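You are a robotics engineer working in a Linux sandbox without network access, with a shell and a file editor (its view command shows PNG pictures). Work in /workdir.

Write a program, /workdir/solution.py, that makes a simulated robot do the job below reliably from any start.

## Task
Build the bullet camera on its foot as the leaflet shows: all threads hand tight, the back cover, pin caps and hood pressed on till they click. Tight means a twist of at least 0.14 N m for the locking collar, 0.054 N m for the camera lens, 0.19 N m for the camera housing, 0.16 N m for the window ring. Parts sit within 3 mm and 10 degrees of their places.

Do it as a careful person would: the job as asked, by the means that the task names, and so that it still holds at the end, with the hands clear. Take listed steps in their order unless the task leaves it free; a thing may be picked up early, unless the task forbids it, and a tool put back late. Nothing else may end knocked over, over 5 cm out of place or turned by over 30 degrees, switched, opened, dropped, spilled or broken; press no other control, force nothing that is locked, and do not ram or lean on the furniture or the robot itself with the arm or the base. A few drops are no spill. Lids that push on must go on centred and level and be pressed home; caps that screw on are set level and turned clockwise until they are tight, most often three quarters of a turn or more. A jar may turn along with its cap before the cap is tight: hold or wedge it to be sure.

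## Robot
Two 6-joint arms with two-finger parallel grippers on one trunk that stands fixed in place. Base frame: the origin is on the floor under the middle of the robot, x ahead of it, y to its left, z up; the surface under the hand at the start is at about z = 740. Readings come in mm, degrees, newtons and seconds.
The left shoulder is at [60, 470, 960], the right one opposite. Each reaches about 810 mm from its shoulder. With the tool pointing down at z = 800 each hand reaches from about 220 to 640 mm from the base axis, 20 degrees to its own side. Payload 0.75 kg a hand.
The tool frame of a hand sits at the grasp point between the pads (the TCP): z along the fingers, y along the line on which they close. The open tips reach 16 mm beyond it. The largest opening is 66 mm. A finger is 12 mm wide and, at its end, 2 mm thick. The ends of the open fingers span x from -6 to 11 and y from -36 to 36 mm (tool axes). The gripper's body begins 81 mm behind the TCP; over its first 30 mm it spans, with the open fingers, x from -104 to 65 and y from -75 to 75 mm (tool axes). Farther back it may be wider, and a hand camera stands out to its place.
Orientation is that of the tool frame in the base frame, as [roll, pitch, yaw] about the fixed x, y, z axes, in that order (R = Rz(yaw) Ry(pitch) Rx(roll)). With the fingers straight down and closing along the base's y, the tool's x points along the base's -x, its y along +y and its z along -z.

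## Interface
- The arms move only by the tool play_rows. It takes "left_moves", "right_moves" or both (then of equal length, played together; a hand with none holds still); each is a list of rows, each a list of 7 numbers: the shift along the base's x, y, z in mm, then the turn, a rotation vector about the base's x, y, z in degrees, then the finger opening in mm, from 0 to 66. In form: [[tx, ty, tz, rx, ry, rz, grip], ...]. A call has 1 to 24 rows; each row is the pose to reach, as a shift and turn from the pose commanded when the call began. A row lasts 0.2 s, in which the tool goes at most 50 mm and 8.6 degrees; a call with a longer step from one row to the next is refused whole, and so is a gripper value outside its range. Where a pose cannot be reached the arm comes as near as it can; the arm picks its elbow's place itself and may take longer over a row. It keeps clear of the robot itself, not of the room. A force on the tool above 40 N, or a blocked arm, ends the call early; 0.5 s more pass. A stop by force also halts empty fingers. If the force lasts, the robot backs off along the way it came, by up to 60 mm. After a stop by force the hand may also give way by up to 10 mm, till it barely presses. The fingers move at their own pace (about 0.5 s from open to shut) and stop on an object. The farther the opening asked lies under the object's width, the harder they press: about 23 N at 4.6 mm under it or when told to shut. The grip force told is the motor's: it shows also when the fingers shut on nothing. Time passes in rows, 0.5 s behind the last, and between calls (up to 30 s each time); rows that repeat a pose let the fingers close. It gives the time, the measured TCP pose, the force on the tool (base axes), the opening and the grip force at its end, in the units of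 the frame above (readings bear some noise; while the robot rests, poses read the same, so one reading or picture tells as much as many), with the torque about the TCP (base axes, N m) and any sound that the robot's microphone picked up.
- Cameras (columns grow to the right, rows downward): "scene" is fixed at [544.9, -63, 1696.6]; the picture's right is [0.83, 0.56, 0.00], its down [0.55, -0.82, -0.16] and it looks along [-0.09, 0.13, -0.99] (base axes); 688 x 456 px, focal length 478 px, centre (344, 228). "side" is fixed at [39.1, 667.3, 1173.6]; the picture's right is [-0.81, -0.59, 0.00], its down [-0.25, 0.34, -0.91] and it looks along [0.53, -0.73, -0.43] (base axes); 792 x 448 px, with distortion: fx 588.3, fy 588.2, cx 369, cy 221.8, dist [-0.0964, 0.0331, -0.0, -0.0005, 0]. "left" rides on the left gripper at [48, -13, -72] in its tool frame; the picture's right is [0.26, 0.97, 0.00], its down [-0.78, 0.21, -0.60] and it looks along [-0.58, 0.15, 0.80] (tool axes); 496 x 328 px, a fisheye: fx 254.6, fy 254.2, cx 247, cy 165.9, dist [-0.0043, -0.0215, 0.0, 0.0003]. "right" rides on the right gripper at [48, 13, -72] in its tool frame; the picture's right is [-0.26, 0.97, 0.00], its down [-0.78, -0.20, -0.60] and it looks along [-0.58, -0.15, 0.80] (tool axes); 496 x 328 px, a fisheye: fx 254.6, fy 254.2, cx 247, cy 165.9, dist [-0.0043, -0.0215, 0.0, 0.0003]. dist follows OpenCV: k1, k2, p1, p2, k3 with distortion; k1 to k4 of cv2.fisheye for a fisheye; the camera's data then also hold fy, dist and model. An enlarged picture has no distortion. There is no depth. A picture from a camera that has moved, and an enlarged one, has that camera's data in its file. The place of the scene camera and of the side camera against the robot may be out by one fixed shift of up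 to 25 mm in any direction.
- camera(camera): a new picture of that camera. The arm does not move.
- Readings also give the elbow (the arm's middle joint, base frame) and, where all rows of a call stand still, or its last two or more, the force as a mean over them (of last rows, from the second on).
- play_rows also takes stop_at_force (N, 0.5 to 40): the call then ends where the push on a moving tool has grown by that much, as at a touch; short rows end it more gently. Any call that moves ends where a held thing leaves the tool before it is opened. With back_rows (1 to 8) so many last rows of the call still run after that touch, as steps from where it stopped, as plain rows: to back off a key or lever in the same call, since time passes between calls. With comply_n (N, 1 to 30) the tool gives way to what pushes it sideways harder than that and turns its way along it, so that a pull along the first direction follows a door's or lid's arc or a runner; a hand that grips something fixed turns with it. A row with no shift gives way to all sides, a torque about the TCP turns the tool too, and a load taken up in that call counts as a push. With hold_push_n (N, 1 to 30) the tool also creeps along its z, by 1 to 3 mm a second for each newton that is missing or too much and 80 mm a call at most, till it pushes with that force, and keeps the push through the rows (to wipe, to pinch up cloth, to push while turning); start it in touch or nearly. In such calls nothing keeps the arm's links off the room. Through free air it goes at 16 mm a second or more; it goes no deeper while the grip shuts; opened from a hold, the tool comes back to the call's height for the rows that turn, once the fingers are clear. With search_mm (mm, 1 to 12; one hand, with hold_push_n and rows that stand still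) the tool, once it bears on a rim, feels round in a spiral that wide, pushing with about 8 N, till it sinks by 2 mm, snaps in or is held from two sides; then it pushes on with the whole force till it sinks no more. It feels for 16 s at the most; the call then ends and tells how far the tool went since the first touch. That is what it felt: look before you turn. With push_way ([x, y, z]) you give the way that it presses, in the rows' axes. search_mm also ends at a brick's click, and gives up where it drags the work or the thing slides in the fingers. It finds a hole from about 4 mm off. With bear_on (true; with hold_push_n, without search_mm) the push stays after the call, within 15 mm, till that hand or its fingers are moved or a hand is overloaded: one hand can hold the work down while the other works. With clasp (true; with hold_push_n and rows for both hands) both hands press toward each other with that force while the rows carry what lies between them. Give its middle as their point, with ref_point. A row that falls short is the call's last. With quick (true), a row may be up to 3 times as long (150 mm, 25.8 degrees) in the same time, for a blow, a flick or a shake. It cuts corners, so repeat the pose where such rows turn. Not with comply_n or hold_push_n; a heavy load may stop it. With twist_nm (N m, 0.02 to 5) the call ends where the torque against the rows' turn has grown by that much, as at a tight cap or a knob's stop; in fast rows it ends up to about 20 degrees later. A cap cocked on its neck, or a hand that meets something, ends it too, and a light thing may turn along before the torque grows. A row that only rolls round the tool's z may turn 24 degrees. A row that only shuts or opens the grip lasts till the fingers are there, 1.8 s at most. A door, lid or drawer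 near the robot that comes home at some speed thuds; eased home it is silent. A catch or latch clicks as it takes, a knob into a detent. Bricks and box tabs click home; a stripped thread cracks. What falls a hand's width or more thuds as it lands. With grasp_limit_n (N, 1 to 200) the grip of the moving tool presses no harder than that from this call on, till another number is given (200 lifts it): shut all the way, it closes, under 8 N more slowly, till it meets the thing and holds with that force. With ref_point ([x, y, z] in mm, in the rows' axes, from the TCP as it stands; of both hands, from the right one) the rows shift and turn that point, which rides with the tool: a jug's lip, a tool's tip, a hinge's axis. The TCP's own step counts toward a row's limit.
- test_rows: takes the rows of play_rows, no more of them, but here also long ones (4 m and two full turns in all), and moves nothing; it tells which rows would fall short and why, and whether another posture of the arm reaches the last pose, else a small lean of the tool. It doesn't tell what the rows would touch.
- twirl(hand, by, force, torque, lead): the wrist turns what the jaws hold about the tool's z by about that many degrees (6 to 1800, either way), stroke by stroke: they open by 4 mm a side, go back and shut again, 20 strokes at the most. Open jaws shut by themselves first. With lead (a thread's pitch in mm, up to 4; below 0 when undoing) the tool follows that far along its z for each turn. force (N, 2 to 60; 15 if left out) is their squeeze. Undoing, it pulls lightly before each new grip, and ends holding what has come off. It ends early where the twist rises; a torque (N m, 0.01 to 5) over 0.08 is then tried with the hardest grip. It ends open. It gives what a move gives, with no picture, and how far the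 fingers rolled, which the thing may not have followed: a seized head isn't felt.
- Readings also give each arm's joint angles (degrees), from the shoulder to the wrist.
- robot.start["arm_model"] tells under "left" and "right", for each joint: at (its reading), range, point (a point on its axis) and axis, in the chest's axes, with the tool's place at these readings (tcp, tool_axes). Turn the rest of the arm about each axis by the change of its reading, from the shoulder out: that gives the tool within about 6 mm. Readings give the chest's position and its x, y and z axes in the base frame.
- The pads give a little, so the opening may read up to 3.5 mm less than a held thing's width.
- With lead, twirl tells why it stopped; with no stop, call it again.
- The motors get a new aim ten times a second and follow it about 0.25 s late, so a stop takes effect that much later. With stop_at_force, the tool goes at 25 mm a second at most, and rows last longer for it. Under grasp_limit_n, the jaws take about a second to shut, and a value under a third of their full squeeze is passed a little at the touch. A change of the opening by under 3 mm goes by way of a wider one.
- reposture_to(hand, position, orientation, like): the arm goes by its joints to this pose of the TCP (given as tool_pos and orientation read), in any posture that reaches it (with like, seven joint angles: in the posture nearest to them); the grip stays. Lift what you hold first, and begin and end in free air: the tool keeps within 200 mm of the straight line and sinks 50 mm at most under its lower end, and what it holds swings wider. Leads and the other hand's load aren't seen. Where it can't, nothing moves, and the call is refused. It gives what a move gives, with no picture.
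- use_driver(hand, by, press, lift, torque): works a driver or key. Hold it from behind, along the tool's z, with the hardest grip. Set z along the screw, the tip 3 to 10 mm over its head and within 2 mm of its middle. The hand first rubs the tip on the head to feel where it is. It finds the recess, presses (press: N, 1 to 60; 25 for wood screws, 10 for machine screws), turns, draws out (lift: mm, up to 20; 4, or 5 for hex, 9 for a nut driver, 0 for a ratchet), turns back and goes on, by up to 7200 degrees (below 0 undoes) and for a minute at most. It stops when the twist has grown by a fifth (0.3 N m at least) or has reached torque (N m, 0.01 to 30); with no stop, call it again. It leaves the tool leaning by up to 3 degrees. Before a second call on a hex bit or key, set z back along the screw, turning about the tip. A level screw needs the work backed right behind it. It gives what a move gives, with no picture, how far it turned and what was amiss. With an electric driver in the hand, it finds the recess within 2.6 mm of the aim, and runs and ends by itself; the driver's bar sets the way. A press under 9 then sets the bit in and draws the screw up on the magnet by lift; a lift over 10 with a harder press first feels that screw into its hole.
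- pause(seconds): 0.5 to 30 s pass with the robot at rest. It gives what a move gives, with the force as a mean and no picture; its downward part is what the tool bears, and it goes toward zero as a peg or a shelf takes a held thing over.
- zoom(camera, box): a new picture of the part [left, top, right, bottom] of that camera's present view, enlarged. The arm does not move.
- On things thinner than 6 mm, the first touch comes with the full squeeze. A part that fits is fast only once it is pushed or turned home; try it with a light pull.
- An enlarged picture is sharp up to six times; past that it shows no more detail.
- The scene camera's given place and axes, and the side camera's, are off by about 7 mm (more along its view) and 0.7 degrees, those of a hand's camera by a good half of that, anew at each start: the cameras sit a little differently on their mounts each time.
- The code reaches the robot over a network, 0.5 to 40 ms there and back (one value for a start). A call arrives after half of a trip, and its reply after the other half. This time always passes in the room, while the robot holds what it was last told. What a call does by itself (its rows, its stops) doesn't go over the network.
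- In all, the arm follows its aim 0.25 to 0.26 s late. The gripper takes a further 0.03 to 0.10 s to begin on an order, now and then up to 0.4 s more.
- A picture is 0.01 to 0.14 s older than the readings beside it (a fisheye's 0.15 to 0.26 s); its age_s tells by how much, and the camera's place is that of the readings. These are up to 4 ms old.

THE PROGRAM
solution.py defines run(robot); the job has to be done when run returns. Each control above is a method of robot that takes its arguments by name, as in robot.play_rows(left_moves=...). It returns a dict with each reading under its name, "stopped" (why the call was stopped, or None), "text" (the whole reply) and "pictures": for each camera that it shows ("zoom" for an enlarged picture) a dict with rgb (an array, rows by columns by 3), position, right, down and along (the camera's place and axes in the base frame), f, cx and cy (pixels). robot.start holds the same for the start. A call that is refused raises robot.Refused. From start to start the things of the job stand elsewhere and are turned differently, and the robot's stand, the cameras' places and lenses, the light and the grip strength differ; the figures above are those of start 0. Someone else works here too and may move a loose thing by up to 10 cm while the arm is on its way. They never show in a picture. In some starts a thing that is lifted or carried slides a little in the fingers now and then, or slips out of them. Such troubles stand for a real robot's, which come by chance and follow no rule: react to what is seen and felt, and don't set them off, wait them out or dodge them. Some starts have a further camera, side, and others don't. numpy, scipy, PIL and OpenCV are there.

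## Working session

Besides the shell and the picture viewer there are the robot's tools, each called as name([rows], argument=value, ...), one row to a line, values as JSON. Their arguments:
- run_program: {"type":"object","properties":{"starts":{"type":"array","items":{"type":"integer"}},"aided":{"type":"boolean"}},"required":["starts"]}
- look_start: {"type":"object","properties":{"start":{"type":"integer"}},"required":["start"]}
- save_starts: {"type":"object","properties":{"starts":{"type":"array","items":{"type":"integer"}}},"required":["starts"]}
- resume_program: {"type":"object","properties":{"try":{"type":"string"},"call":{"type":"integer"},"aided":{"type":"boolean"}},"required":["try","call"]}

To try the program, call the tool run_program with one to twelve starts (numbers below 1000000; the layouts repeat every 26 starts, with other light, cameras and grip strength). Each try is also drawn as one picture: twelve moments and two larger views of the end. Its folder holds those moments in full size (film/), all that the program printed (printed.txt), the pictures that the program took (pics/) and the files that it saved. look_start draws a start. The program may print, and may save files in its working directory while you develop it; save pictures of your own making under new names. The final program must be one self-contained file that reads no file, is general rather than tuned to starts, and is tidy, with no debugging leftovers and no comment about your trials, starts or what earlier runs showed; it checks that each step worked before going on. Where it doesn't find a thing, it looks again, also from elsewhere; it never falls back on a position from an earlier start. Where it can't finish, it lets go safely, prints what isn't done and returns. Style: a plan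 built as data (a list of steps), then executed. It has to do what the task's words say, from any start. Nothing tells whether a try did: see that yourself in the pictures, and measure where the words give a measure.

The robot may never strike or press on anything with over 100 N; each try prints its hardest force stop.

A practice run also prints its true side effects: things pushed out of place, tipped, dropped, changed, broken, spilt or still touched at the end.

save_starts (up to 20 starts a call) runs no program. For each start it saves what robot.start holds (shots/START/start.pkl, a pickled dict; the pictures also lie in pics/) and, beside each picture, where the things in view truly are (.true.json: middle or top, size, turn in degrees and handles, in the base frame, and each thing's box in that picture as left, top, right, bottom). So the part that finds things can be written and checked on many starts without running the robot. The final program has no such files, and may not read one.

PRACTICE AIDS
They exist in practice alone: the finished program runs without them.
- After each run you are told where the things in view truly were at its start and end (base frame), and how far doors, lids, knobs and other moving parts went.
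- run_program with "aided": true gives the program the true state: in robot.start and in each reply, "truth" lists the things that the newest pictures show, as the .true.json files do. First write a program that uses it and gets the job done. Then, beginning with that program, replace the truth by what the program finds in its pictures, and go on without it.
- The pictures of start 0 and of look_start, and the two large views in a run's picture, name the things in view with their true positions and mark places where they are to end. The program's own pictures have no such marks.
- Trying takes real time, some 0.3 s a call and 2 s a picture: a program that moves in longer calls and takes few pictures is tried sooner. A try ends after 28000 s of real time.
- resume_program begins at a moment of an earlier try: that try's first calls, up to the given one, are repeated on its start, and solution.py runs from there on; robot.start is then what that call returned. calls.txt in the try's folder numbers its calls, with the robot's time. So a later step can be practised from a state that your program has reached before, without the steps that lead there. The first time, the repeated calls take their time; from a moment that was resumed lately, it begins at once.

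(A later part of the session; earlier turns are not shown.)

```bash
cd /workdir; cat src/i_bench.py src/j_planning.py src/e_kinematics.py src/g_gripper.py
```

```text
# ---------------------------------------------------------------- what lies on the table

@dataclass(frozen=True)
class Kind:
    height: float                           # where on its axis the fingers take it
    width: float                            # how wide it is there
    colours: str
    symmetry: int = 0                       # in how many turns it fits; 0 for any
    count: int = 1
    lying: tuple = (90,)                    # how far it is tilted when it has fallen over
    detour: float = 5                       # what it costs to stand it down on the way
    squeeze: float = FULL                   # how hard it is held; a thin board that is squeezed too hard tips over

    @property
    def shades(self):
        return [COLOURS.index(name) for name in self.colours.split()]


KINDS = {
    "power": Kind(-0.5, 44.6, "green yellow", 1, squeeze=18), "sensor": Kind(-0.5, 44.6, "blue", 1, squeeze=18),
    "infrared": Kind(-0.5, 44.6, "red", 1, squeeze=18), "seal": Kind(1, 56, "orange red"),
    "cover": Kind(36.5, 49.4, "white", 2, lying=(47, 112), detour=12), "housing": Kind(42, 56, "white"), "hood": Kind(19, 62, "white", 1),
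    "window": Kind(12.5, 56, "dark"), "lens": Kind(20, 16, "dark"), "collar": Kind(7, 29.8, "dark white"),
    "cap": Kind(8.5, 9, "yellow", count=2), "spacer": Kind(7.5, 9, "white", count=4),
}


@dataclass(eq=False)
class Part:
    kind: str
    T: np.ndarray
    fitted: bool = False
    quality: float = 1.0                    # how well the pictures bore out its pose

    @property
    def shape(self):
        return SHAPES[self.kind]

    @property
    def points(self):
        return apply(self.T, cloud(self.kind))

    @property
    def middle(self):
        return apply(self.T, UP * length(self.kind) / 2)

    @property
    def on_stand(self):
        return self.kind in STANDS and norm(gap(self.T, pose(STANDS[self.kind]))) < 2.5


@functools.lru_cache(None)
def landmarks(stocked):
    """The mat and its fixtures, with those kinds of parts on their stands."""
    shape = Shape().include(SHAPES["kit"], pose()).include(SHAPES["foot"], pose())
    for kind in stocked:
        shape.include(SHAPES[kind], pose(STANDS[kind]))
    return shape


@functools.lru_cache(None)
def cloud(kind, step=1.2):
    return SHAPES[kind].surface(step, slice(1, None) if kind == "kit" else slice(None))


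def length(kind):
    return cloud(kind)[:, 2].max()


def ground(points, margin=0):
    """The height of the mat or the table at those points."""
    lows, highs = np.transpose(MAT)
    return np.where(((lows - margin < points[..., :2]) & (points[..., :2] < highs + margin)).all(-1), 0.0, TABLE)


class Terrain:
    """The height of everything on the table, on a 1 mm grid in the kit's frame."""

    CORNER, SIZE = np.array([-420, -620]), np.array([800, 1240])
    MARGINS = (1, 3, 6, 12)

    def __init__(self, parts, clutter=None):
        self.heights = np.full(self.SIZE, TABLE, np.float32)
        for corner in itertools.product((0, 1), (0, 1), [0]) if clutter is not None else ():
            self.heights[self.cells(clutter + corner)] = clutter[:, 2]
        (x0, y0), (x1, y1) = np.transpose(MAT) - self.CORNER
        self.heights[x0:x1 + 1, y0:y1 + 1] = 0
        for points in [cloud("kit"), cloud("stands")] + [part.points for part in parts]:
            np.maximum.at(self.heights, self.cells(points), points[:, 2])
        self.widened = {}

    def cells(self, points):
        cells = np.clip(np.rint(points[..., :2] - self.CORNER).astype(int), 0, self.SIZE - 1)
        return cells[..., 0], cells[..., 1]

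    def above(self, points, margin):
        """How high the points are over all that lies within margin of them."""
        if margin not in self.widened:
            disc = cv2.getStructuringElement(cv2.MORPH_ELLIPSE, (2 * margin + 1,) * 2)
            self.widened[margin] = cv2.dilate(self.heights, disc)
        return points[..., 2] - self.widened[margin][self.cells(points)]

    def room(self, poses, opening):
        """For each tool pose: the widest of the margins that the gripper keeps, or 0."""
        fingers, body = (apply_all(poses, points) for points in gripper_points(opening))
        room = np.zeros(len(poses))
        for margin in self.MARGINS:
            wide = max(6, margin)
            free = (self.above(fingers, margin).min(1) > 0.4) & (self.above(body, wide).min(1) > 2 + margin / 2)
            room[free] = margin
        return room
# ---------------------------------------------------------------- choosing grasps

# Grasps form a table. Its columns go round the part's axis; its rows are tilts of a grip on the sides, then two grips on the ends.
TILTS, YAWS = np.arange(-55, 126, 5), np.arange(0, 360, 10)
TURNS = np.array([[grasp_pose(0, yaw, tilt) for yaw in YAWS] for tilt in TILTS])
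END_GRIPS = np.array([[tool_pose((0, 0, 0), yaw, 90, roll) @ pose(-GRIP) for yaw in YAWS] for roll in (-90, 90)])


def strain(arm, poses):
    """How awkward tool poses are for an arm; infinite where it cannot take them."""
    q = arm.model.joints(poses)
    spare = np.minimum(q - LOWEST, HIGHEST - q)
    cost = (np.maximum(1 - spare / (18, 20, 29, 66, 21, 26), 0) ** 2 * (2, 3, 4.2, 3.5, 3, 2.5)).sum(-1)
    cost += (q[..., 3] / 70) ** 2 + 1.5 * np.maximum(2.5 - spare[..., 1], 0) ** 2
    return np.where((spare > 0).all(-1), cost, np.inf)


def within_limits(arm, poses, grace):
    q = arm.model.joints(poses)
    return ((q > LOWEST - grace) & (q < HIGHEST + (grace, 1, grace, grace, grace, grace))).all()


def opening_for(kind, spare=13):
    return int(min(WIDEST, round(KINDS[kind].width + spare)))


def leeway(kind, T, poses):
    """How far back from those poses the fingers come and go, if the part at T nearly fills them."""
    return unit(np.cross(T[:3, 2], poses[..., :3, 1])) * 22 * (KINDS[kind].width > WIDEST - 6)


@dataclass
class Holds:
    """The table of grasps of a part in one pose: each arm's cost, the tool's pose, the width gripped and the opening."""
    costs: np.ndarray
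    poses: np.ndarray
    widths: np.ndarray
    openings: np.ndarray


def holds(arms, kind, T, terrain, rise, spares, climb=0.0):
    """All ways to hold a part at T and rise from there, with the fingers opened by one of the spares more than its width.

    To clear the terrain, they may take it up to climb higher.
    """
    poses = np.vstack([T @ lift(KINDS[kind].height) @ TURNS, T @ lift(length(kind) / 2) @ END_GRIPS])
    widths = np.r_[np.full(len(TURNS), KINDS[kind].width), np.full(len(END_GRIPS), length(kind))][:, None] + 0 * YAWS
    lean = np.degrees(np.arccos(np.clip(-poses[..., 2, 2], -1, 1)))
    costs = np.array([np.maximum(strain(arm, poses), 0.5 * strain(arm, lift(rise) @ poses)) for arm in arms])
    costs += np.where(lean < 58, (lean / 38) ** 2 + 6 * poses[..., 2, 1] ** 2, np.inf)
    costs[:, len(TURNS):] += 1 if KINDS[kind].width < 20 else np.inf
    best, openings, climbs = np.full(lean.shape, np.inf), 0 * widths, np.zeros((*lean.shape, 3))
    for (i, spare), width in itertools.product(enumerate(spares), np.unique(widths)):
        cells = np.nonzero(np.isfinite(costs).any(0) & (widths == width) & (best > 3 * i))
        opening, tools = int(min(WIDEST, round(width + spare))), poses[cells]
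        fingers = apply_all(tools, gripper_points(opening)[0])
        up = np.clip(1.4 - terrain.above(fingers, 1).min(1), 0, climb)
        shifts = 0.7 * up[:, None] * tools[:, :3, 2] * (1, 1, 0) * (T[2, 2] > 0.9)
        shifts[:, 2] = up = np.clip(1.4 - terrain.above(fingers + shifts[:, None], 1).min(1), 0, climb)
        tools[:, :3, 3] += shifts
        room = terrain.room(tools, opening)
        if leeway(kind, T, tools).any():
            tools[:, :3, 3] += leeway(kind, T, tools)
            room = np.minimum(room, terrain.room(tools, opening))
        extra = np.where(room > 0, np.interp(room, Terrain.MARGINS, (6, 2, 0.6, 0)), np.inf) + 3 * i + (up / 3) ** 2
        better = extra < best[cells]
        cells = tuple(index[better] for index in cells)
        best[cells], openings[cells], climbs[cells] = extra[better], opening, shifts[better]
    poses[..., :3, 3] += climbs
    return Holds(costs + best, poses, widths, openings)


def cheapest_leg(start, end, symmetry):
    """The best way to carry between two cost tables: its cost, the grasp, and its yaw at the end."""
    period = len(YAWS) // symmetry if symmetry else 1
    ends = end.reshape(*end.shape[:2], -1, period)
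    total = start + np.tile(ends.min(2), len(YAWS) // period)
    arm, tilt, yaw = np.unravel_index(total.argmin(), total.shape)
    return total[arm, tilt, yaw], (arm, tilt, yaw), ends[arm, tilt, :, yaw % period].argmin() * period + yaw % period


def within_reach(arm, T):
    """T, drawn in towards the shoulder if the arm would be stretched too far."""
    for _ in range(40):
        if arm.model.joints(T)[2] > LOWEST[2] + 1:
            break
        T = pose(4 * unit((arm.model.base - T)[:3, 3] * (1, 1, 0))) @ T
    return T


def route(arm, goal, terrain, load):
    """Joint readings along the lowest way to a tool pose that passes well over everything."""
    points = np.vstack([*gripper_points(int(arm.opening)), load])[::3]
    ends = arm.T, goal
    for level in np.arange(min(T[2, 3] for T in ends), 300, 20):
        rises = [max(least, level - T[2, 3]) for least, T in zip((0, 12), ends)]
        ups = [[arm.model.joints(within_reach(arm, lift(z) @ T)) for z in np.linspace(0, rise, int(rise / 15) + 2)]
               for rise, T in zip(rises, ends)]
        swept = apply_all(arm.model.tool(np.linspace(ups[0][-1], ups[1][-1], 16)), points)
        away = max(norm(swept[0, :, :2] - swept[-1, :, :2], axis=1))
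        if away < 8 or terrain.above(swept, 12).min() > 14:
            break
    return ups[0][1:] + ups[1][::-1]


def clearance(arm, path, other, poses):
    """How near one arm comes to the other, each at any of its list of joint readings."""
    return cdist(arm.skeleton(np.array(path)).reshape(-1, 3), other.skeleton(np.array(poses)).reshape(-1, 3)).min()


def eye_pose(arm, point, distance, yaw, dip, tilt):
    """The tool's pose from which its camera sees the point, looking towards yaw and down by dip."""
    T = tool_pose((0, 0, 0), yaw, tilt)
    return pose(point - distance * rot(UP * yaw) @ rot((0, dip, 0))[:, 0] - apply(T, arm.model.mount[:3, 3])) @ T


def heading(arm, point):
    return np.degrees(np.arctan2(*(point - arm.model.base[:3, 3])[1::-1]))
# ---------------------------------------------------------------- kinematics

ELBOW_OFFSET, LINK, WRIST = 59.55, 300.0, 199.45
UPPER = float(np.hypot(ELBOW_OFFSET, LINK))
LOWEST = np.array([-166, -91, 27, -146, 16, -164])
HIGHEST = np.array([166, 68.5, 146, 146, 116, 164])


def hinge(axis, degrees):
    c, s = np.cos(np.radians(degrees)), np.sin(np.radians(degrees))
    R = np.zeros(np.shape(degrees) + (3, 3))
    i, j = (axis + 1) % 3, (axis + 2) % 3
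    R[..., axis, axis], R[..., i, i], R[..., j, j], R[..., j, i], R[..., i, j] = 1, c, c, s, -s
    return R


def forward(q, side):
    """Tool pose, joint axes and joint places, from the shoulder; side is 1 left and -1 right."""
    q = np.asarray(q, float)
    R, p = np.eye(3), np.zeros(q.shape[:-1] + (3,))
    axes, places = [], []
    links = (0, 0, 0), (ELBOW_OFFSET, 0, LINK), (0, 0, LINK), (0, 0, 0), (0, 0, 0), (0, 0, WRIST)
    for i, (axis, link) in enumerate(zip((2, 1, 1, 2, 1, 2), links)):
        sense = -side if axis == 2 else 1
        R = R @ hinge(axis, sense * q[..., i])
        axes.append(sense * R[..., axis])
        places.append(p)
        p = p + R @ np.array(link, float)
    T = np.zeros(q.shape[:-1] + (4, 4))
    T[..., :3, :3], T[..., :3, 3], T[..., 3, 3] = R, p, 1
    return T, np.stack(axes, -2), np.stack(places, -2)


def inverse(T, side):
    """Joint angles for tool poses; a pose out of reach gets a straight elbow."""
    wrist = T[..., :3, 3] - WRIST * T[..., :3, 2]
    heading = np.degrees(np.arctan2(wrist[..., 1], wrist[..., 0]))
    bend = np.arccos(np.clip(((wrist ** 2).sum(-1) - UPPER ** 2 - LINK ** 2) / (2 * UPPER * LINK), -1, 1))
    lean = (np.arctan2(norm(wrist[..., :2], axis=-1), wrist[..., 2])
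            - np.arctan2(LINK * np.sin(bend), UPPER + LINK * np.cos(bend)))
    crook = np.arctan2(ELBOW_OFFSET, LINK)
    M = np.swapaxes(hinge(2, heading) @ hinge(1, np.degrees(lean + bend)), -1, -2) @ T[..., :3, :3]
    return np.degrees(np.stack([
        -side * np.radians(heading), lean - crook, bend + crook,
        -side * np.arctan2(M[..., 1, 2], M[..., 0, 2]), np.arccos(np.clip(M[..., 2, 2], -1, 1)),
        -side * np.arctan2(M[..., 2, 1], -M[..., 2, 0])], -1))


def loads(q, side):
    """Rough torque of the arm's own weight on each joint, N m."""
    T, axes, places = forward(q, side)
    masses = ((2, 0.8, 0.7 * places[..., 2, :]), (3, 0.7, 0.4 * places[..., 2, :] + 0.6 * places[..., 3, :]),
              (6, 0.8, T[..., :3, 3] - 125 * T[..., :3, 2]))
    return sum((np.arange(6) < joints) * (axes * np.cross(at[..., None, :] - places, -0.00981 * kg * UP)).sum(-1)
               for joints, kg, at in masses)


def tool_pose(point, yaw, tilt, roll=0.0):
    """Fingers down, leaning by tilt towards yaw; at roll 0 the camera is on the side they come from."""
    return pose(point) @ turn(z=yaw) @ turn(y=180 - tilt) @ turn(z=roll)
# ---------------------------------------------------------------- the gripper, in its tool frame

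GRIP = np.array([3.8, 0.0, 12.5])           # where the pads take hold
TIP = np.array([8.7, 0.0, 15.0])            # the lowest edge of the fingers when they lean
WIDEST, FULL = 66.0, 200.0                  # the largest opening, and no limit on the squeeze
GRIPPER_CORE = np.array([(0, 0, -z) for z in (0, 50, 100, 150)] + [(0, 55, -85), (0, -55, -85), (-90, 0, -120), (45, 0, -90)])


@functools.lru_cache(None)
def gripper_shape(opening, padding=0.0):
    s = Shape()
    for side in (-1, 1):
        tip = itertools.product((-1.1 - padding, 8.7 + padding), (-padding, 2 + padding), [15 + padding])
        root = itertools.product((-17 - padding, 18 + padding), (4.4 - padding, 21.4 + padding), [-30])
        s.block([(x, side * (opening / 2 + y), z) for x, y, z in (*tip, *root)])
    for side in (-1, 1):
        s.box((-26, 19 if padding else 30), side * (opening / 2 + np.array([4, 28])), (-75, -30), edges=False)
    s.box((-30, 20), (-77, 77), (-100, -72), edges=False)
    if not padding:
        s.box((20, 66), (-25, 25), (-110, -64), edges=False)
        s.box((-115, -25), (-25, 25), (-140, -95), edges=False)
        s.box((-32, 32), (-35, 35), (-260, -100), edges=False)
    return s


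def finger_edges(opening):
    s = Shape(1.2)
    seen = (unit((1, 0, -1)),) * 2
    for side in (-1, 1):
        for a, b in (((-1.1, 0, 15), (-16.95, 4.47, -30)), ((-1.1, 0, 15), (8.7, 0, 15)),
                     ((8.7, 1.97, 15), (18.02, 21.35, -30))):
            s.line(*((x, side * (opening / 2 + y), z) for x, y, z in (a, b)), seen)
    return s


def grasp_pose(height, yaw, tilt):
    """The tool's pose in the frame of a part that it holds at that height of its axis."""
    return tool_pose((0, 0, height), yaw, tilt) @ pose(-GRIP)


@functools.lru_cache(None)
def gripper_points(opening):
    """Points on the fingers, and points on the rest of the gripper."""
    shape = gripper_shape(opening)
    tips = np.vstack(shape.facets[:2]).reshape(-1, 3)
    return np.vstack([np.unique(tips, axis=0), shape.surface(5, slice(2))]), shape.surface(14, slice(2, None))
```

```bash
cd /workdir; cat src/l_fitting.py
```

```text
# ---------------------------------------------------------------- putting parts on

@dataclass(frozen=True)
class Step:
    """One part of the leaflet. Heights are those of the part's lowest face over the mat."""
    kind: str
    finish: str                             # "slide", "click" or "screw"
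    seat: float
    entry: float                            # where it first has to be centred
    free: float                             # how far down the fingers bring it
    onto: tuple                             # the parts by which it is centred
    slack: float = 0.6                      # how well, in mm
    at: tuple = (0, 0)
    pitch: float = 0.0
    tight: float = 0.0                      # the twist that is asked, in N m
    squeeze: float = 0.0                    # N with which the fingers slip at about twice that twist
    button: tuple = ()                      # where on the part a fingertip presses it home


class Strokes:
    """Turns a part about its upright axis with a leaning hand.

    The foot is loose in its nest, so a stroke must never rise. It is rehearsed in free air, piece
    by piece, and each piece is trimmed by what it missed; on the part it runs a little lower.
    Fingers that slip round a tight part would roll it aside, so a stroke ends where the part
    resists, and the next few are short.
    """

    def __init__(self, step, arm, tilt, first, last):
        self.step, self.arm, self.tilt = step, arm, tilt
        self.yaws = np.linspace(first, last, (first - last) // 7 + 2)
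        self.advance = 0.85 * step.pitch * (first - last) / 360
        self.trims = None                   # what each piece, and the way back, is shifted by
        self.drags = None                   # the twist that the joints' friction shows at the end of each piece
        self.rehearsed = False
        self.stiff = []                     # for each stroke on the part, whether it met more than the twist that is asked

    @property
    def resisted(self):
        return sum(self.stiff[-4:])

    def tools(self, point):
        return np.array([pose(point) @ grasp_pose(0, yaw, self.tilt) for yaw in self.yaws])

    def pieces(self, point):
        """The commands of a stroke, cut where the shoulder turns back, and with a short first piece."""
        path = self.arm.model.joints(self.tools(point))
        commands, _ = self.arm.aims(list(path), PLAY * np.sign(path[1] - path[0]), path[0])
        turning = path[:, 1].argmin()
        self.arm.command = self.arm.steady
        return np.split(np.array(commands[1:]), [3, turning] if 4 < turning < len(path) - 2 else [3])

    def play(self, commands, shift, **options):
        self.arm.play(list(pose(self.arm.model.base[:3, :3].T @ shift) @ commands), **options)

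    def rehearse(self, point):
        """Learn the trims some way over the point, and come down to it."""
        arm, point = self.arm, point + 12 * UP
        arm.glide(self.tools(point)[0])
        arm.steady, self.trims, self.drags = arm.command, np.zeros((4, 3)), np.zeros(3)
        for _ in range(2):
            for i, commands in enumerate(self.pieces(point)):
                self.play(commands, self.trims[i])
                dbg("swing", False, i, 0, -arm.miss(point), self.trims[i], arm.width, arm.reading("moment")[2])
                self.trims[i] += 0.8 * arm.miss(point)
                self.drags[i] += arm.reading("moment")[2] / 2
            self.swing_back(point)
        arm.glide(self.tools(point - 9 * UP)[0])
        self.rehearsed = True

    def swing(self, point):
        """Turn the gripped part; returns the share of a stroke that was made."""
        arm, limit, rows = self.arm, 1.2 * self.step.tight, 0
        for i, commands in enumerate(self.pieces(point)[:1 if self.resisted else None]):
            self.play(commands, self.trims[i] - 2.5 * UP, twist_nm=limit)
            miss, twist = arm.miss(point), arm.reading("moment")[2] - self.drags[i]
            dbg("swing", True, i, int(bool(arm.reply["stopped"])), -miss, self.trims[i], arm.width, twist)
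            if arm.reply["stopped"]:
                self.rehearsed = False      # after a stop it is not known where the joints are aimed
                break
            rows += len(commands)
            self.trims[i] += np.r_[0.3 * miss[:2], min(miss[2] + 1, 0)]
            if miss[2] < -3 or twist > 0.13:
                break
        self.stiff.append(bool(arm.reply["stopped"]) or twist > max(limit, 0.15))
        return rows / (len(self.yaws) - 1)

    def swing_back(self, point):
        tools, trim = self.tools(point)[::-1], self.trims[-1]
        tools[:, :3, 3] += np.linspace(0, 1, len(tools))[:, None] * trim
        path = self.arm.model.joints(tools)
        self.arm.follow(list(path[min(norm(path - self.arm.q, axis=1).argmin() + 1, len(path) - 1):]), pace=1.2)
        trim += 0.5 * np.clip(self.arm.miss(point), -3, 3)

    def make(self, point):
        """Grip the part at that point of its axis, turn it and swing back; returns the share of a stroke that was made."""
        arm, kind = self.arm, self.step.kind
        if not arm.settle(point, across=1.3, band=(-1.2, 1.2)):
            raise Trouble(f"the fingers do not get to the {kind}")
        arm.close(self.step.squeeze)
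        gripped = abs(arm.width - KINDS[kind].width) < 3.5 and abs(arm.miss(point)[2]) < 4
        share = self.swing(point) if gripped else 0
        arm.grip(opening_for(kind, 9))
        if gripped:
            self.swing_back(point)
        return share


class Builder(Handler):
    """Puts the parts on, one by one."""

    placed = None                           # the part that lies on the camera and is not yet fast
    tries = 0                               # how often it was tried to get that part home

    def sight_stack(self, arm, step, point, size):
        """Look at a point near the foot with both hands; returns the pictures and the foot's pose for this arm."""
        arm.shift(np.zeros(3))
        own, side = views = [arm.view(point, size), self.other(arm).view(point - 12 * UP, size + 12)]
        side.screens += own.screens
        side.slop = 2.5, 2.5
        parts, shape = [p for p in self.parts if p.fitted and p.kind in step.onto], Shape()
        for part in parts:
            shape.include(part.shape, inv(parts[-1].T) @ part.T)
        for search in (4, 10):
            found = fit(shape, views, parts[-1].T, (search / 3, search / 3, 0.8, 0.4, 0.4, 1), search, self.screens(*parts))
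            if found.share > 0.6:
                break
        side.T = pose(-found.shifts[1]) @ side.T
        own.slop = side.slop = 0.03, 1.2
        dbg("stack", shape, found, parts[-1].T, views)
        if found.share < 0.4:
            raise Trouble("the camera's body is not where it was")
        seen = found.T @ inv(parts[-1].T) @ self.site
        site = pose((*seen[:2, 3], 0)) @ turn(z=yaw_of(seen))
        for part in self.parts:
            if part.fitted or part is self.placed:
                part.T = site @ inv(self.site) @ part.T
        self.site = site
        return views, seen

    def sight_placed(self, arm, step, doubtful=False):
        """Look at the part that lies on the camera; returns the foot's pose, and the part's pose on the foot."""
        part = self.placed
        views, foot = self.sight_stack(arm, step, part.middle - UP * 4, 40 + 0.2 * length(part.kind))
        T, others = foot @ inv(self.site) @ part.T, self.screens(part)
        sigma = 0.8, 0.8, 2, 2, 2, 2 if KINDS[part.kind].symmetry else 0.01
        found = fit(part.shape, views, T, sigma, 2, others)
        if found.share < 0.6:
            heights = np.arange(step.seat - 2, step.entry + 2, 0.5)[:, None]
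            _, T = match(part.kind, views, T[:3, :3], apply(foot, (*step.at, 0) + UP * heights), others, 4)
            found = max(found, fit(part.shape, views, T, sigma, 2, others), key=lambda f: f.share)
        dbg("placed", part.kind, found, part.T, views)
        if found.share * (min(1, 0.4 + colour_share(part.kind, views, found.T)) if doubtful else 1) < 0.4:
            raise Lost(f"the {part.kind} is not where it was put")
        part.T = self.site @ inv(foot) @ found.T
        return foot, inv(foot) @ found.T

    def next_leg(self, step, parts, relay=False):
        """The cheapest next carry for any of those parts on its way to the step's seat."""
        seat = self.site @ pose((*step.at, step.seat))
        finish = holds(self.arms, step.kind, lift(step.free - step.seat) @ seat, self.terrain(*parts),
                       step.entry - step.free + 20, [4]).costs
        finish[:, :len(TILTS)] += np.select([TILTS >= 15, abs(TILTS + 32) < 15], [0, 6], np.inf)[:, None]
        legs = []
        for part in parts:
            options, alike = [], part.kind == "spacer" and part.T[2, 2] < 0.7      # either end of a spacer may be its top
            for T in [part.T] + [end_for_end(part.kind, part.T)] * int(alike):
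                part.T = T
                options.append((self.plan(part, seat, finish, relay), T))
            leg, part.T = min(options, key=lambda option: option[0].cost)
            legs.append(leg)
        return min(legs, key=lambda leg: leg.cost)

    def loose(self, *kinds):
        return [p for p in self.parts if not p.fitted and p.kind in (kinds or KINDS)]

    def make_way(self, parts):
        """A carry that takes off a neighbour which keeps the fingers from one of those parts; None if there is none."""
        legs = []
        for part, other in itertools.product(parts, self.loose()):
            if other is not part and other.kind not in STANDS and norm(other.middle - part.middle) < 170:
                freed = self.holds(part, part.T, self.terrain(part, other)).costs.min()
                if np.isfinite(freed):
                    leg = self.next_leg(last_step(other.kind), [other], relay=True)
                    legs += [(freed + leg.cost, leg)] * int(np.isfinite(leg.cost))
        return min(legs, key=lambda option: option[0], default=(0, None))[1]

    def any_leg(self, step, parts):
        """The next carry of one of those parts or, at need, of a neighbour that is in the way."""
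        near = cdist(self.clutter, [part.middle for part in parts]).min(1) < 200
        for height in CLUTTER:
            self.clutter[near, 2] = height
            leg = self.next_leg(step, parts)
            leg = leg if np.isfinite(leg.cost) else self.make_way(parts)
            if leg:
                return leg
        raise Trouble(f"no hand can take the {step.kind}")

    def next_clearing(self):
        """A carry that moves out a part which the growing camera would put out of reach; None if there is no such part."""
        legs, shut_in = [], []
        for part in self.loose(*set(KINDS) - set(STANDS)):
            step = last_step(part.kind)
            stack = [Part(s.kind, self.site @ pose((*s.at, s.seat))) for s in PLAN[:PLAN.index(step)]]
            later = self.holds(part, part.T, Terrain([p for p in self.parts if p is not part] + stack, self.clutter)).costs.min()
            if later > 8 and later >= self.holds(part, part.T, self.terrain(part)).costs.min() + 4:
                legs.append(self.next_leg(step, [part], relay=True))
                shut_in += [part] * (not np.isfinite(legs[-1].cost))
        if len(legs) > len(shut_in):
            return min(legs, key=lambda leg: leg.cost)
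        return self.make_way(shut_in)

    def clear_ahead(self):
        for _ in range(10):
            leg = self.next_clearing()
            if leg is None:
                return
            dbg("plan", leg)
            if self.pick(leg):
                self.set_down(leg.arm, leg.goal)

    def fetch(self, step, parts):
        """Get one of those parts into a hand that can put it on; returns the arm and the part's seat on the foot."""
        if not parts:
            raise Lost(f"no {step.kind} is in sight")
        for _ in range(9):
            leg = self.any_leg(step, parts)
            dbg("plan", leg)
            if self.pick(leg):
                if leg.last:
                    return leg.arm, inv(self.site) @ leg.goal
                self.set_down(leg.arm, leg.goal)
        raise Trouble(f"the {step.kind} could not be brought into a fit grasp")

    def hover(self, arm, step, seat):
        """Hold the part level over its entry; returns the pose of its seat as seen."""
        part, goal = arm.held, self.site @ seat
        for i in range(4):
            tools = [lift(z - step.seat) @ goal @ inv(arm.hold) for z in (step.entry + 12, step.free)]
            if not within_limits(arm, np.array(tools), 4):
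                raise Trouble(f"the {part.kind} has turned too far in the fingers")
            self.travel(arm, tools[0])
            self.watch(arm, tools)
            if i == 0:
                self.sight(arm)
            views, foot = self.sight_stack(arm, step, goal[:3, 3] + UP * (step.entry - step.seat), 32 + 0.4 * length(part.kind))
            self.measure_held(arm, views)
            goal = foot @ seat
            if norm(gap(part.T, goal)[3:]) < 1.8 + 0.4 * i:
                break
        return goal

    def descend(self, arm, step, seat, goal):
        """Lower the held part towards its seat and look; returns the seat as seen, and how far the part is off it."""
        point = arm.hold[:3, 3]
        left = arm.lower(goal[:3, 3] + UP * (step.free - step.seat), point, sweep=1.2, tries=8)
        views, foot = self.sight_stack(arm, step, apply(arm.T, point), 48)
        self.measure_held(arm, views)
        dbg("inserted", left, gap(foot @ seat, arm.held.T))
        return foot @ seat, gap(foot @ seat, arm.held.T)

    def insert(self, arm, step, seat):
        """Lead the held part in, down to where the fingers may leave it; returns the pose of its seat as seen.

        A part that has entered is not drawn off again if that can be helped, as it could lift the camera out of its nest.
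        """
        for _ in range(7):
            goal = self.hover(arm, step, seat)
            point, entry = arm.hold[:3, 3], goal[:3, 3] + UP * (step.entry - step.seat)
            arm.settle(entry + 7 * UP, point, across=1.5, band=(-3, 6), tries=5)
            arm.settle(entry + 3 * UP, point, across=step.slack, band=(-1.5, 1.5))
            for last in (False, False, True):
                goal, off = self.descend(arm, step, seat, goal)
                height, tilt = step.seat + off[2], norm(off[3:5])
                rim = height + KINDS[step.kind].width / 2 * np.radians(max(tilt - 4, 0))
                if rim > step.entry - 0.4 or norm(off[:2]) > 4.5:
                    break
                if height < step.free + 2.5 or last and step.finish != "screw" and height < step.entry - 4:
                    return goal
                if tilt > 3:
                    arm.glide(nudged(arm.held.T, np.r_[-off[:2], 1.5, -off[3:5] * min(1, 6 / tilt), 0]) @ inv(arm.hold))
                arm.settle(goal[:3, 3] + UP * (off[2] + 1.5), arm.hold[:3, 3], across=step.slack, tries=4)
            arm.glide(lift(step.entry - height + 8) @ arm.T)
        raise Trouble(f"the {step.kind} does not go in")

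    @property
    def caught(self):
        return self.sounds[-1:] == ["snap"]

    def click(self, arm, goal, point, most):
        """Press straight down with a point of the tool, harder and harder, till a catch is heard."""
        for force in range(3, most + 1, 3):
            if not self.caught:
                q = arm.model.joints(pose(arm.miss(goal, point) * (1, 1, 0)) @ arm.T)
                arm.play([arm.bearing(q, force, point)] * 3)
                dbg("press", force, -arm.miss(goal, point), arm.reading("force"), self.sounds)
        arm.play([arm.bearing(arm.q, 1.5, point)] * 2)

    def press(self, step):
        """Press the placed part home with the shut fingertips: at the step's button, or where its rim is highest."""
        part, terrain = self.placed, self.terrain()
        rim = cloud(part.kind)[norm(cloud(part.kind)[:, :2], axis=1) > KINDS[part.kind].width / 2 - 1.5]
        button, rows = step.button or rim[apply(part.T, rim)[:, 2].argmax()], (TILTS >= 15) & (TILTS <= 45)
        poses = (pose(apply(part.T, button)) @ TURNS[rows] @ pose(GRIP - TIP)).reshape(-1, 4, 4)
        costs = [np.maximum(strain(arm, poses), strain(arm, lift(20) @ poses)) + 12 * (1 + poses[:, 2, 2])
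                 + 20 * (terrain.room(lift(1.5) @ poses, 0) == 0) for arm in self.arms]
        hand, best = np.unravel_index(np.argmin(costs), np.shape(costs))
        arm = self.arms[hand]
        arm.grip(0, grasp_limit_n=FULL)
        self.travel(arm, lift(12) @ poses[best])
        self.watch(arm, [arm.T, poses[best]])
        foot, placed = self.sight_placed(arm, step)
        point, home = apply(foot @ placed, button), apply(foot @ pose((*step.at, step.seat)), button)
        arm.settle(point + 3 * UP, TIP, across=0.7, band=(-1.5, 1.5))
        arm.lower(np.r_[point[:2], min(point[2] - 1, home[2] + 1)], TIP, tries=1)
        self.click(arm, point, TIP, 21 if step.finish == "click" else 3)
        arm.glide(lift(15) @ arm.T)
        arm.grip(opening_for(part.kind))
        return arm

    def stroke_plan(self, step):
        """The longest strokes round the placed part that an arm can make with ease."""
        terrain, options = self.terrain(self.placed), []
        poses = pose(self.site[:3, 3]) @ lift(step.seat + KINDS[step.kind].height) @ TURNS
        for arm, (tilt, row) in itertools.product(self.arms, zip(TILTS, poses)):
            if 10 <= tilt <= 45:
                costs = np.maximum(strain(arm, row), strain(arm, lift(14) @ row))
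                fine = costs < 4.2
                room = terrain.room(row[fine], opening_for(step.kind, 9))
                costs[fine] += 3 * (room < 3)
                fine[fine] = room > 0
                for first, count in itertools.product(np.flatnonzero(fine), range(4, 12)):
                    span = (first - np.arange(count + 1)) % len(YAWS)
                    if fine[span].all():
                        worth = count - 0.7 * costs[span].mean() - 0.7 * costs[span].max() - (tilt / 25) ** 2
                        options.append((worth, arm, tilt, YAWS[first], YAWS[first] - 10 * count))
        if not options:
            raise Trouble(f"no hand can turn the {step.kind}")
        return Strokes(step, *max(options, key=lambda option: option[0])[1:])

    def screw(self, step):
        """Turn the placed part in strokes till it is down and has twice resisted, or the fingers only slip on it."""
        part, height, strokes = self.placed, KINDS[step.kind].height, self.stroke_plan(step)
        arm, point, advance = strokes.arm, apply(part.T, UP * height), strokes.advance
        dbg("strokes", arm.hand, strokes.tilt, strokes.yaws[0], strokes.yaws[-1])
        arm.opening = opening_for(step.kind, 9)
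        self.travel(arm, strokes.tools(point + 12 * UP)[0])
        self.watch(arm, strokes.tools(point))
        strokes.rehearse(point)
        before, made, idle = np.inf, 0, 0
        for _ in range(24):
            foot, placed = self.sight_placed(arm, step)
            left = placed[2, 3] - step.seat
            part.T = self.site @ lift(placed[2, 3])
            idle = idle + made * advance if before - left < 0.4 * made * advance else 0
            tight = strokes.resisted > 1 + (left > 1.3) or idle > 1.5 + 2 * (left > 1.3)
            dbg("thread", left, idle, strokes.resisted)
            if tight:
                break
            before, made = left, 0
            for depth in np.clip(np.arange(0, 0.8, advance), 0, max(left, 0)):
                point = apply(foot @ placed, UP * (height - depth))
                if not strokes.rehearsed:
                    strokes.rehearse(point)
                made += strokes.make(point)
                if strokes.resisted > 1:
                    break
        arm.glide(within_reach(arm, lift(length(part.kind) - height + 15) @ arm.T))
        if left > 2 or not tight:
            raise Trouble(f"the {part.kind} does not run down its thread")

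    def leave_on_camera(self, arm):
        self.placed = arm.held
        self.let_go(arm, 8, 14)

    def bring(self, step, parts):
        """Fetch one of those parts, lead it in and let go of it."""
        self.placed, self.tries = None, 0
        arm, seat = self.fetch(step, parts)
        self.sounds.clear()
        goal = self.insert(arm, step, seat)
        if step.finish == "click" and KINDS[step.kind].width > 20:
            self.click(arm, goal[:3, 3], arm.hold[:3, 3], 15)
        self.leave_on_camera(arm)
        self.placed.T = self.site @ seat @ lift(0 if step.finish == "slide" or self.caught else step.free - step.seat)
        return arm

    def put_on(self, step):
        """Do one step of the leaflet, or what is left of it."""
        arm = self.face_stack(step) if self.placed else self.bring(step, self.loose(step.kind))
        part, seat, self.tries = self.placed, pose((*step.at, step.seat)), self.tries + 1
        _, placed = self.sight_placed(arm, step)
        upside_down = step.kind == "collar" and self.tries == 1 and placed[2, 3] < step.seat + 1     # it fell past its thread
        if upside_down or self.tries > 2 and placed[2, 3] > (step.seat if step.finish == "slide" else step.free) + 1.5:
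            part.T = end_for_end(part.kind, part.T) if upside_down else part.T
            self.bring(step, [part])
            raise Trouble(f"the {part.kind} had to be put on anew")
        if step.finish == "screw":
            self.screw(step)
        else:
            if norm(gap(seat, placed)[:3]) > 2.5 or step.finish == "click" and not self.caught:
                _, placed = self.sight_placed(self.press(step), step)
            off = gap(seat, placed)
            if norm(off[:3]) > 2.5 or step.finish == "click" and not self.caught and off[2] > 0.5:
                raise Trouble(f"the {part.kind} is not down on its seat")
        part.T = self.site @ seat @ turn(z=yaw_of(placed))
        part.fitted, self.placed = True, None

    def face_stack(self, step):
        """Bring both hands to where they see the step's place; returns the nearer one."""
        point = self.site[:3, 3] + UP * step.seat
        arm = min(self.arms, key=lambda arm: norm(arm.model.base[:3, 3] - point))
        arm.opening = WIDEST
        eye = within_reach(arm, eye_pose(arm, point + 20 * UP, 190, heading(arm, point), 29, 25))
        self.travel(arm, eye)
        self.watch(arm, [eye])
        self.sight(arm)
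        return arm

    def stand_back(self, arm, step):
        """Empty a hand and take it away. A part that has entered its place stays there."""
        if not arm.held:
            arm.grip(max(opening_for(step.kind, 8), int(arm.width)))
        else:
            arm.held.T = arm.T @ arm.hold
            if self.on_camera(arm.held) and arm.held.T[2, 3] < step.entry - 1:
                self.leave_on_camera(arm)
            else:
                self.put_aside(arm)
        self.park(arm)

    def recover(self, step, attempt):
        """After a mishap: empty the hands, and find out anew where everything is."""
        for arm in sorted(self.arms, key=lambda arm: arm.T[2, 3]):
            self.stand_back(arm, step)
        if self.placed:
            with contextlib.suppress(Lost):
                self.sight_placed(self.face_stack(step), step, doubtful=True)
                return
        self.placed = None
        self.survey(attempt)
        if step.kind in self.missing():
            self.seek_on_stack(step)

    def seek_on_stack(self, step):
        """See whether the step's part lies on the camera."""
        self.placed = Part(step.kind, self.site @ pose((*step.at, step.free)))
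        self.parts.append(self.placed)
        try:
            self.sight_placed(self.face_stack(step), step, doubtful=True)
        except Lost:
            self.parts.remove(self.placed)
            self.placed = None
```

```bash
cd /workdir; cat src/k1_bench.py src/k2_finding.py src/m_plan.py src/z_run.py dev/build.py dev/x_f.py
```

```text
# ---------------------------------------------------------------- both arms at the table

class Bench:
    """The two arms and what is known of the things before them."""

    def __init__(self, robot):
        self.robot = robot
        self.sounds = []
        self.arms = [Arm(robot, hand, self.sounds) for hand in ("left", "right")]
        self.parts = [Part("foot", pose(), fitted=True)]
        self.clutter = None
        self.site = pose()                  # where the foot stands

    def other(self, arm):
        return self.arms[arm is self.arms[0]]

    def on_camera(self, part):
        return norm((part.middle - self.site[:3, 3])[:2]) < 30 and part.T[2, 3] > 20

    def terrain(self, *without):
        return Terrain([p for p in self.parts if p not in without and all(p is not arm.held for arm in self.arms)], self.clutter)

    def screens(self, *parts, reach=110):
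        """What may hide those parts."""
        for arm in self.arms:
            if arm.held:
                arm.held.T = arm.T @ arm.hold
        near = [(p.shape, p.T) for p in self.parts if p not in parts and norm(p.middle - parts[-1].middle) < reach]
        return near + [(SHAPES["kit"], pose())] * bool(parts[-1].points[:, 2].min() < -3)

    def travel(self, arm, goal, polite=False):
        """Go over everything to a pose of the tool; unless polite, have the other arm get out of the way."""
        load = apply(arm.hold, cloud(arm.held.kind, 4)) if arm.held else np.zeros((0, 3))
        path, other = route(arm, goal, self.terrain(), load), self.other(arm)
        swept = np.vstack([np.linspace(a, b, 2 + int(np.abs(b - a).max() / 5)) for a, b in zip([arm.q, *path], path)])
        if not polite and clearance(arm, swept, other, [other.q]) < 115:
            self.park(other)
        arm.follow(path)

    def park(self, arm):
        if np.abs(arm.q - arm.park).max() > 4:
            self.travel(arm, arm.model.tool(arm.park), polite=True)

    def watch(self, arm, poses):
        """Have the other hand look at the foot from the side, clear of this arm at those poses of its tool."""
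        other, point, work = self.other(arm), self.site[:3, 3] + 85 * UP, arm.model.joints(np.array(poses))
        options = np.array(list(itertools.product((270, 300, 330), (0, -12, -24, 12), (17, 23, 29), (10, 20, 30))))
        eyes = np.array([eye_pose(other, point, distance, heading(other, point) + other.side * yaw, dip, tilt)
                         for distance, yaw, dip, tilt in options])
        joints = other.model.joints(eyes)
        costs = strain(other, eyes) + np.abs(options - (270, 0, 17, 30)) @ (0.01, 0.03, 0.06, 0.02)
        costs += (np.abs(joints - other.q).max(1) > 4) + 20 * (self.terrain().room(lift(-12) @ eyes, int(WIDEST)) < 12)
        for i in np.argsort(costs)[:np.isfinite(costs).sum()]:
            if clearance(other, [joints[i]], arm, work) > 125:
                if np.abs(joints[i] - other.q).max() > 4:
                    other.opening = WIDEST
                    self.travel(other, eyes[i], polite=True)
                    self.sight(other)
                return
        self.park(other)

    def sight(self, arm, search=12):
        """Take a wide picture, and learn from the mat and its fixtures where the hand truly is."""
        arm.shift(np.zeros(3))
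        view, found = arm.view(), []
        shape = landmarks(tuple(p.kind for p in self.parts if p.on_stand and p is not arm.held))
        believed, doubt = view.T, 4 * arm.model.doubt(view.q) + np.diag([1, 1, 0, 0, 0, 0.1]) ** 2
        if arm.held:
            view.screens.append((arm.held.shape, arm.T @ arm.hold))
        for roll in (0, -2.5, 2.5, -5, 5)[:1 + 4 * (search > 20)]:
            view.T = believed @ turn(z=roll)
            found.append(locate(view, shape, doubt, search, (10, 8, 6, 5, 4, 3, 2.5, 2, 2)))
            if found[-1].share > 0.75:
                break
        best = max(found, key=lambda f: f.share)
        dbg("sight", arm.hand, best.share, best.count, gap(believed, best.T))
        view.T, view.slop, view.fields = believed, (0.4, 0.4), {}
        if best.share > 0.5 and best.count > 60:
            arm.model.learn(view.q, best.T, best.weight)
            view.T = best.T
        return view
# ---------------------------------------------------------------- looking for the parts

# Where the left hand looks from (place, yaw and tilt of the tool); the right hand's looks are their mirror images.
LOOKS = (((-235, 130, 190), -10, -12), ((-120, 120, 150), -55, 0), ((-190, 230, 170), -80, 0), ((-225, 300, 190), 0, -10),
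         ((-50, 300, 170), -10, 0), ((10, 200, 170), -20, 8), ((-40, 170, 130), -70, 15), ((-130, 20, 140), -10, 15),
         ((-35, 35, 175), -45, 30))


class Finder(Bench):
    """Finds the mat and the parts that lie about on it."""

    def find_kit(self):
        """Put both arms' models into the frame of the mat."""
        for x, y, z in ((320, 240, 1000), (400, 200, 1080), (280, 330, 1080)):
            views = []
            for arm in self.arms:
                arm.follow([inverse(inv(arm.shoulder) @ tool_pose((x, y * arm.side, z), -20 * arm.side, 0), arm.side)])
            for arm in self.arms:
                arm.shift(np.zeros(3))
                views.append(arm.view())
            picture = arm.ask("camera", camera="scene")["pictures"]["scene"]
            kit = find_mat(views + [View(picture, camera_pose(picture))])
            if kit is not None:
                break
        else:
            raise Trouble("the kit's mat is not in sight")
        for arm in self.arms:
            arm.model = Calibration(arm.side, inv(kit) @ arm.shoulder, arm.mount0)
            arm.follow([arm.park])
        self.parts += [Part(kind, pose(at)) for kind, at in STANDS.items()]

    def look_round(self, arm, stray):
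        """Pictures of this arm's half of the mat, from places that stray that far from the usual ones."""
        views, terrain, mirror = [], self.terrain(), (1, arm.side, 1)
        for i, (point, yaw, tilt) in enumerate(LOOKS):
            new = len(arm.model.sightings) < 2
            T = tool_pose(np.add(point, stray) * mirror, yaw * arm.side, tilt)
            while terrain.room(lift(-35) @ within_reach(arm, T)[None], int(WIDEST)) < 12:
                T = lift(10) @ T
            arm.opening = 40 if new and i == 1 else WIDEST
            self.travel(arm, within_reach(arm, T))
            if new:
                arm.shift(np.zeros(3))
                arm.sight_fingers()
            views.append(self.sight(arm, 60 if new else 12))
        self.park(arm)
        return views

    def viewpoints(self, part):
        """Two arms and poses of their tools that show the part from near by, from different sides."""
        point, terrain, around, options = part.middle, self.terrain(), self.terrain(part), []
        grid = np.array(list(itertools.product((140, 180, 230), range(-120, 121, 15), (-15, 0, 15, 30))))
        for arm in self.arms:
            eyes = np.array([eye_pose(arm, point, distance + KINDS[part.kind].width / 2, heading(arm, point) + yaw, 54 - tilt, tilt)
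                             for distance, yaw, tilt in grid])
            rays = unit(apply_all(eyes, arm.model.mount[None, :3, 3]) - point)
            hidden = (around.above(point + rays * np.arange(6, 130, 2)[:, None], 3) < 0).any(1)
            costs = strain(arm, eyes) + grid[:, 0] / 30 + np.abs(grid[:, 2] - 10) / 20 + 8 * hidden
            costs[terrain.room(lift(-12) @ eyes, int(WIDEST)) < 12] = np.inf
            options += [(cost, arm, eye, ray[0]) for cost, eye, ray in zip(costs, eyes, rays) if np.isfinite(cost)]
        options = sorted(options, key=lambda option: option[0])[:150]
        if len(options) < 2:
            return []
        pair = min(itertools.combinations(options, 2),
                   key=lambda pair: pair[0][0] + pair[1][0] + 8 * max(0.0, pair[0][3] @ pair[1][3] - 0.55))
        return [option[1:3] for option in pair]

    def inspect(self, part):
        """Settle from two close pictures how a part lies; returns whether it is there at all."""
        views = []
        for arm, eye in self.viewpoints(part):
            arm.opening = WIDEST
            self.travel(arm, eye)
            wide = self.sight(arm)
            views.append(arm.view(part.middle, 32 + KINDS[part.kind].width))
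            views[-1].T, views[-1].slop = wide.T @ inv(camera_pose(wide.lens)) @ camera_pose(views[-1].lens), (0.5, 0.5)
        if views:
            part.quality, part.T = examine(part.kind, views, part.middle * (1, 1, 0), 5 + 0.1 * KINDS[part.kind].width,
                                           [part.T[:3, :3], *postures(part.kind)], [p for p in self.parts if p is not part])
            part.T = right_way_round(part.kind, views, part.T)
            dbg("inspected", part.kind, Fit(part.T, part.quality, 0, None, np.zeros((2, 3))), part.T, views)
        return part.quality > 0.45

    def missing(self):
        return [name for name, kind in KINDS.items() for _ in range(kind.count - sum(p.kind == name for p in self.parts))]

    def take_stock(self):
        """Find the mat and the parts; what is not seen at first is looked for from other places."""
        self.find_kit()
        for attempt in range(3):
            if self.missing():
                self.survey(attempt)

    def survey(self, attempt):
        """Look over the whole mat: check the parts that are known, and find those that are not."""
        stray = 12 * min(attempt, 3) * (rot(UP * 130 * attempt)[:, 0] + UP / 2)
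        views, mistaken = [view for arm in self.arms for view in self.look_round(arm, stray)], []
        for part in [p for p in self.parts if not p.fitted]:
            quality, _ = polish(part.kind, nearest_views(views, part.kind, part.middle), part.T, (1, 1, 0.5), 1, self.screens(part))
            dbg("checked", part.kind, quality)
            if quality < 0.38 or self.on_camera(part):
                self.parts.remove(part)
        for _ in range(4):
            found, self.clutter = find_parts(views, self.parts, self.missing(), mistaken)
            self.parts += found
            dbg("found", *found)
            doubted = [part for part in found if part.quality < 0.75 or angle(part.T[:3, 2], UP) > 3]
            wrong = [part for part in doubted if not self.inspect(part)]
            self.parts, mistaken = [p for p in self.parts if p not in wrong], mistaken + wrong
            if not wrong:
                break
# ---------------------------------------------------------------- the job

BODY = ("foot", "collar", "cover")
PLAN = [
    Step("collar", "screw", seat=30, entry=42, free=36, onto=("foot",), slack=0.4, pitch=1.5, tight=0.14, squeeze=19),
    Step("cover", "click", seat=26, entry=42, free=28, onto=("foot", "collar"), slack=0.3, button=(0, 0, 41)),
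    Step("seal", "slide", seat=56, entry=64.5, free=61.5, onto=BODY, slack=0.5),
    Step("power", "slide", seat=67, entry=102, free=75, onto=BODY),
    Step("spacer", "slide", seat=68.6, entry=102, free=86, onto=BODY, at=PINS[0]),
    Step("spacer", "slide", seat=68.6, entry=102, free=86, onto=BODY, at=PINS[1]),
    Step("sensor", "slide", seat=79.6, entry=102, free=83, onto=BODY),
    Step("spacer", "slide", seat=81.2, entry=102, free=90, onto=BODY, at=PINS[0]),
    Step("spacer", "slide", seat=81.2, entry=102, free=90, onto=BODY, at=PINS[1]),
    Step("lens", "screw", seat=83.8, entry=89.6, free=86.5, onto=("sensor",), slack=0.3, pitch=1, tight=0.054, squeeze=15),
    Step("infrared", "slide", seat=92.4, entry=109.8, free=95, onto=BODY, slack=0.5),
    Step("cap", "click", seat=94.5, entry=102, free=96.5, onto=BODY, at=PINS[0], slack=0.5, button=(0, 0, 12)),
    Step("cap", "click", seat=94.5, entry=102, free=96.5, onto=BODY, at=PINS[1], slack=0.5, button=(0, 0, 12)),
    Step("housing", "screw", seat=60.4, entry=106.5, free=64.3, onto=BODY, slack=0.8, pitch=1.5, tight=0.19, squeeze=16),
    Step("window", "screw", seat=108.7, entry=114.4, free=112.3, onto=("housing",), slack=0.4, pitch=1.5, tight=0.16, squeeze=14),
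    Step("hood", "click", seat=98.5, entry=124.7, free=101.5, onto=("housing", "window"), slack=0.4, button=(-28.4, 0, 28.5)),
]
ATTEMPTS = 8
MISHAPS = Trouble, ValueError               # the latter where a picture or a search leaves nothing to compute with


def last_step(kind):
    return [step for step in PLAN if step.kind == kind][-1]


def carry_out(builder, step):
    """Do a step, and after a mishap sort things out and try again."""
    for attempt in range(ATTEMPTS):
        try:
            if attempt:
                builder.recover(step, attempt)
            if step is PLAN[0]:
                builder.clear_ahead()
            return builder.put_on(step)
        except MISHAPS as trouble:
            print(f"{step.kind}: {trouble}")
            dbg("TROUBLE", trouble, traceback.format_exc() if isinstance(trouble, ValueError) else "")
    raise Trouble(f"the {step.kind} could not be put on")


def leave(builder, step):
    """Lay down what the hands hold, and take them away from the work."""
    for arm in sorted(builder.arms, key=lambda arm: arm.T[2, 3]):
        with contextlib.suppress(*MISHAPS):
            builder.stand_back(arm, step)
def run(robot):
    builder, done = Builder(robot), 0
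    try:
        builder.take_stock()
        for step in PLAN:
            carry_out(builder, step)
            done += 1
        print("The camera is built.")
    except MISHAPS as trouble:
        print(f"Stopped: {trouble}. Not put on: {', '.join(step.kind for step in PLAN[done:])}.")
    leave(builder, PLAN[min(done, len(PLAN) - 1)])
import sys,glob,os
src=sorted(glob.glob('/workdir/src/*.py'))
def cat(files): return '\n\n'.join(open(f).read().rstrip()+'\n' for f in files)
lib=[f for f in src if not os.path.basename(f).startswith('z_')]
open('/workdir/dev/lib.py','w').write(cat(lib))
if len(sys.argv)>1:
    extra=[f for f in src if os.path.basename(f).startswith('z_')] if sys.argv[1]=='final' else sys.argv[1:]
    open('/workdir/solution.py','w').write(cat(lib+extra))
import os,resource
START=int(os.getcwd().split('start')[-1])
SUB={}; DEFAULT=range(16)
def run2(robot):
    b=Builder(robot); G['b']=b; b.K=kit_origin(robot); t0=time.time(); i=0
    def stamp(*a): log('=====',*a,'t',robot.last.get('time'),'call',robot.n,'cpu %.0f real %.0f rss %d'%(time.process_time(),time.time()-t0,resource.getrusage(0).ru_maxrss/1000))
    try:
        stamp(-1,'survey'); b.take_stock(); log('missing',b.missing())
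        for i in SUB.get(START,DEFAULT):
            stamp(i,PLAN[i].kind); carry_out(b,PLAN[i])
        log('DONE')
    except Trouble as e: log('GAVE UP',e)
    leave(b,PLAN[i]); stamp(99,'end')
```

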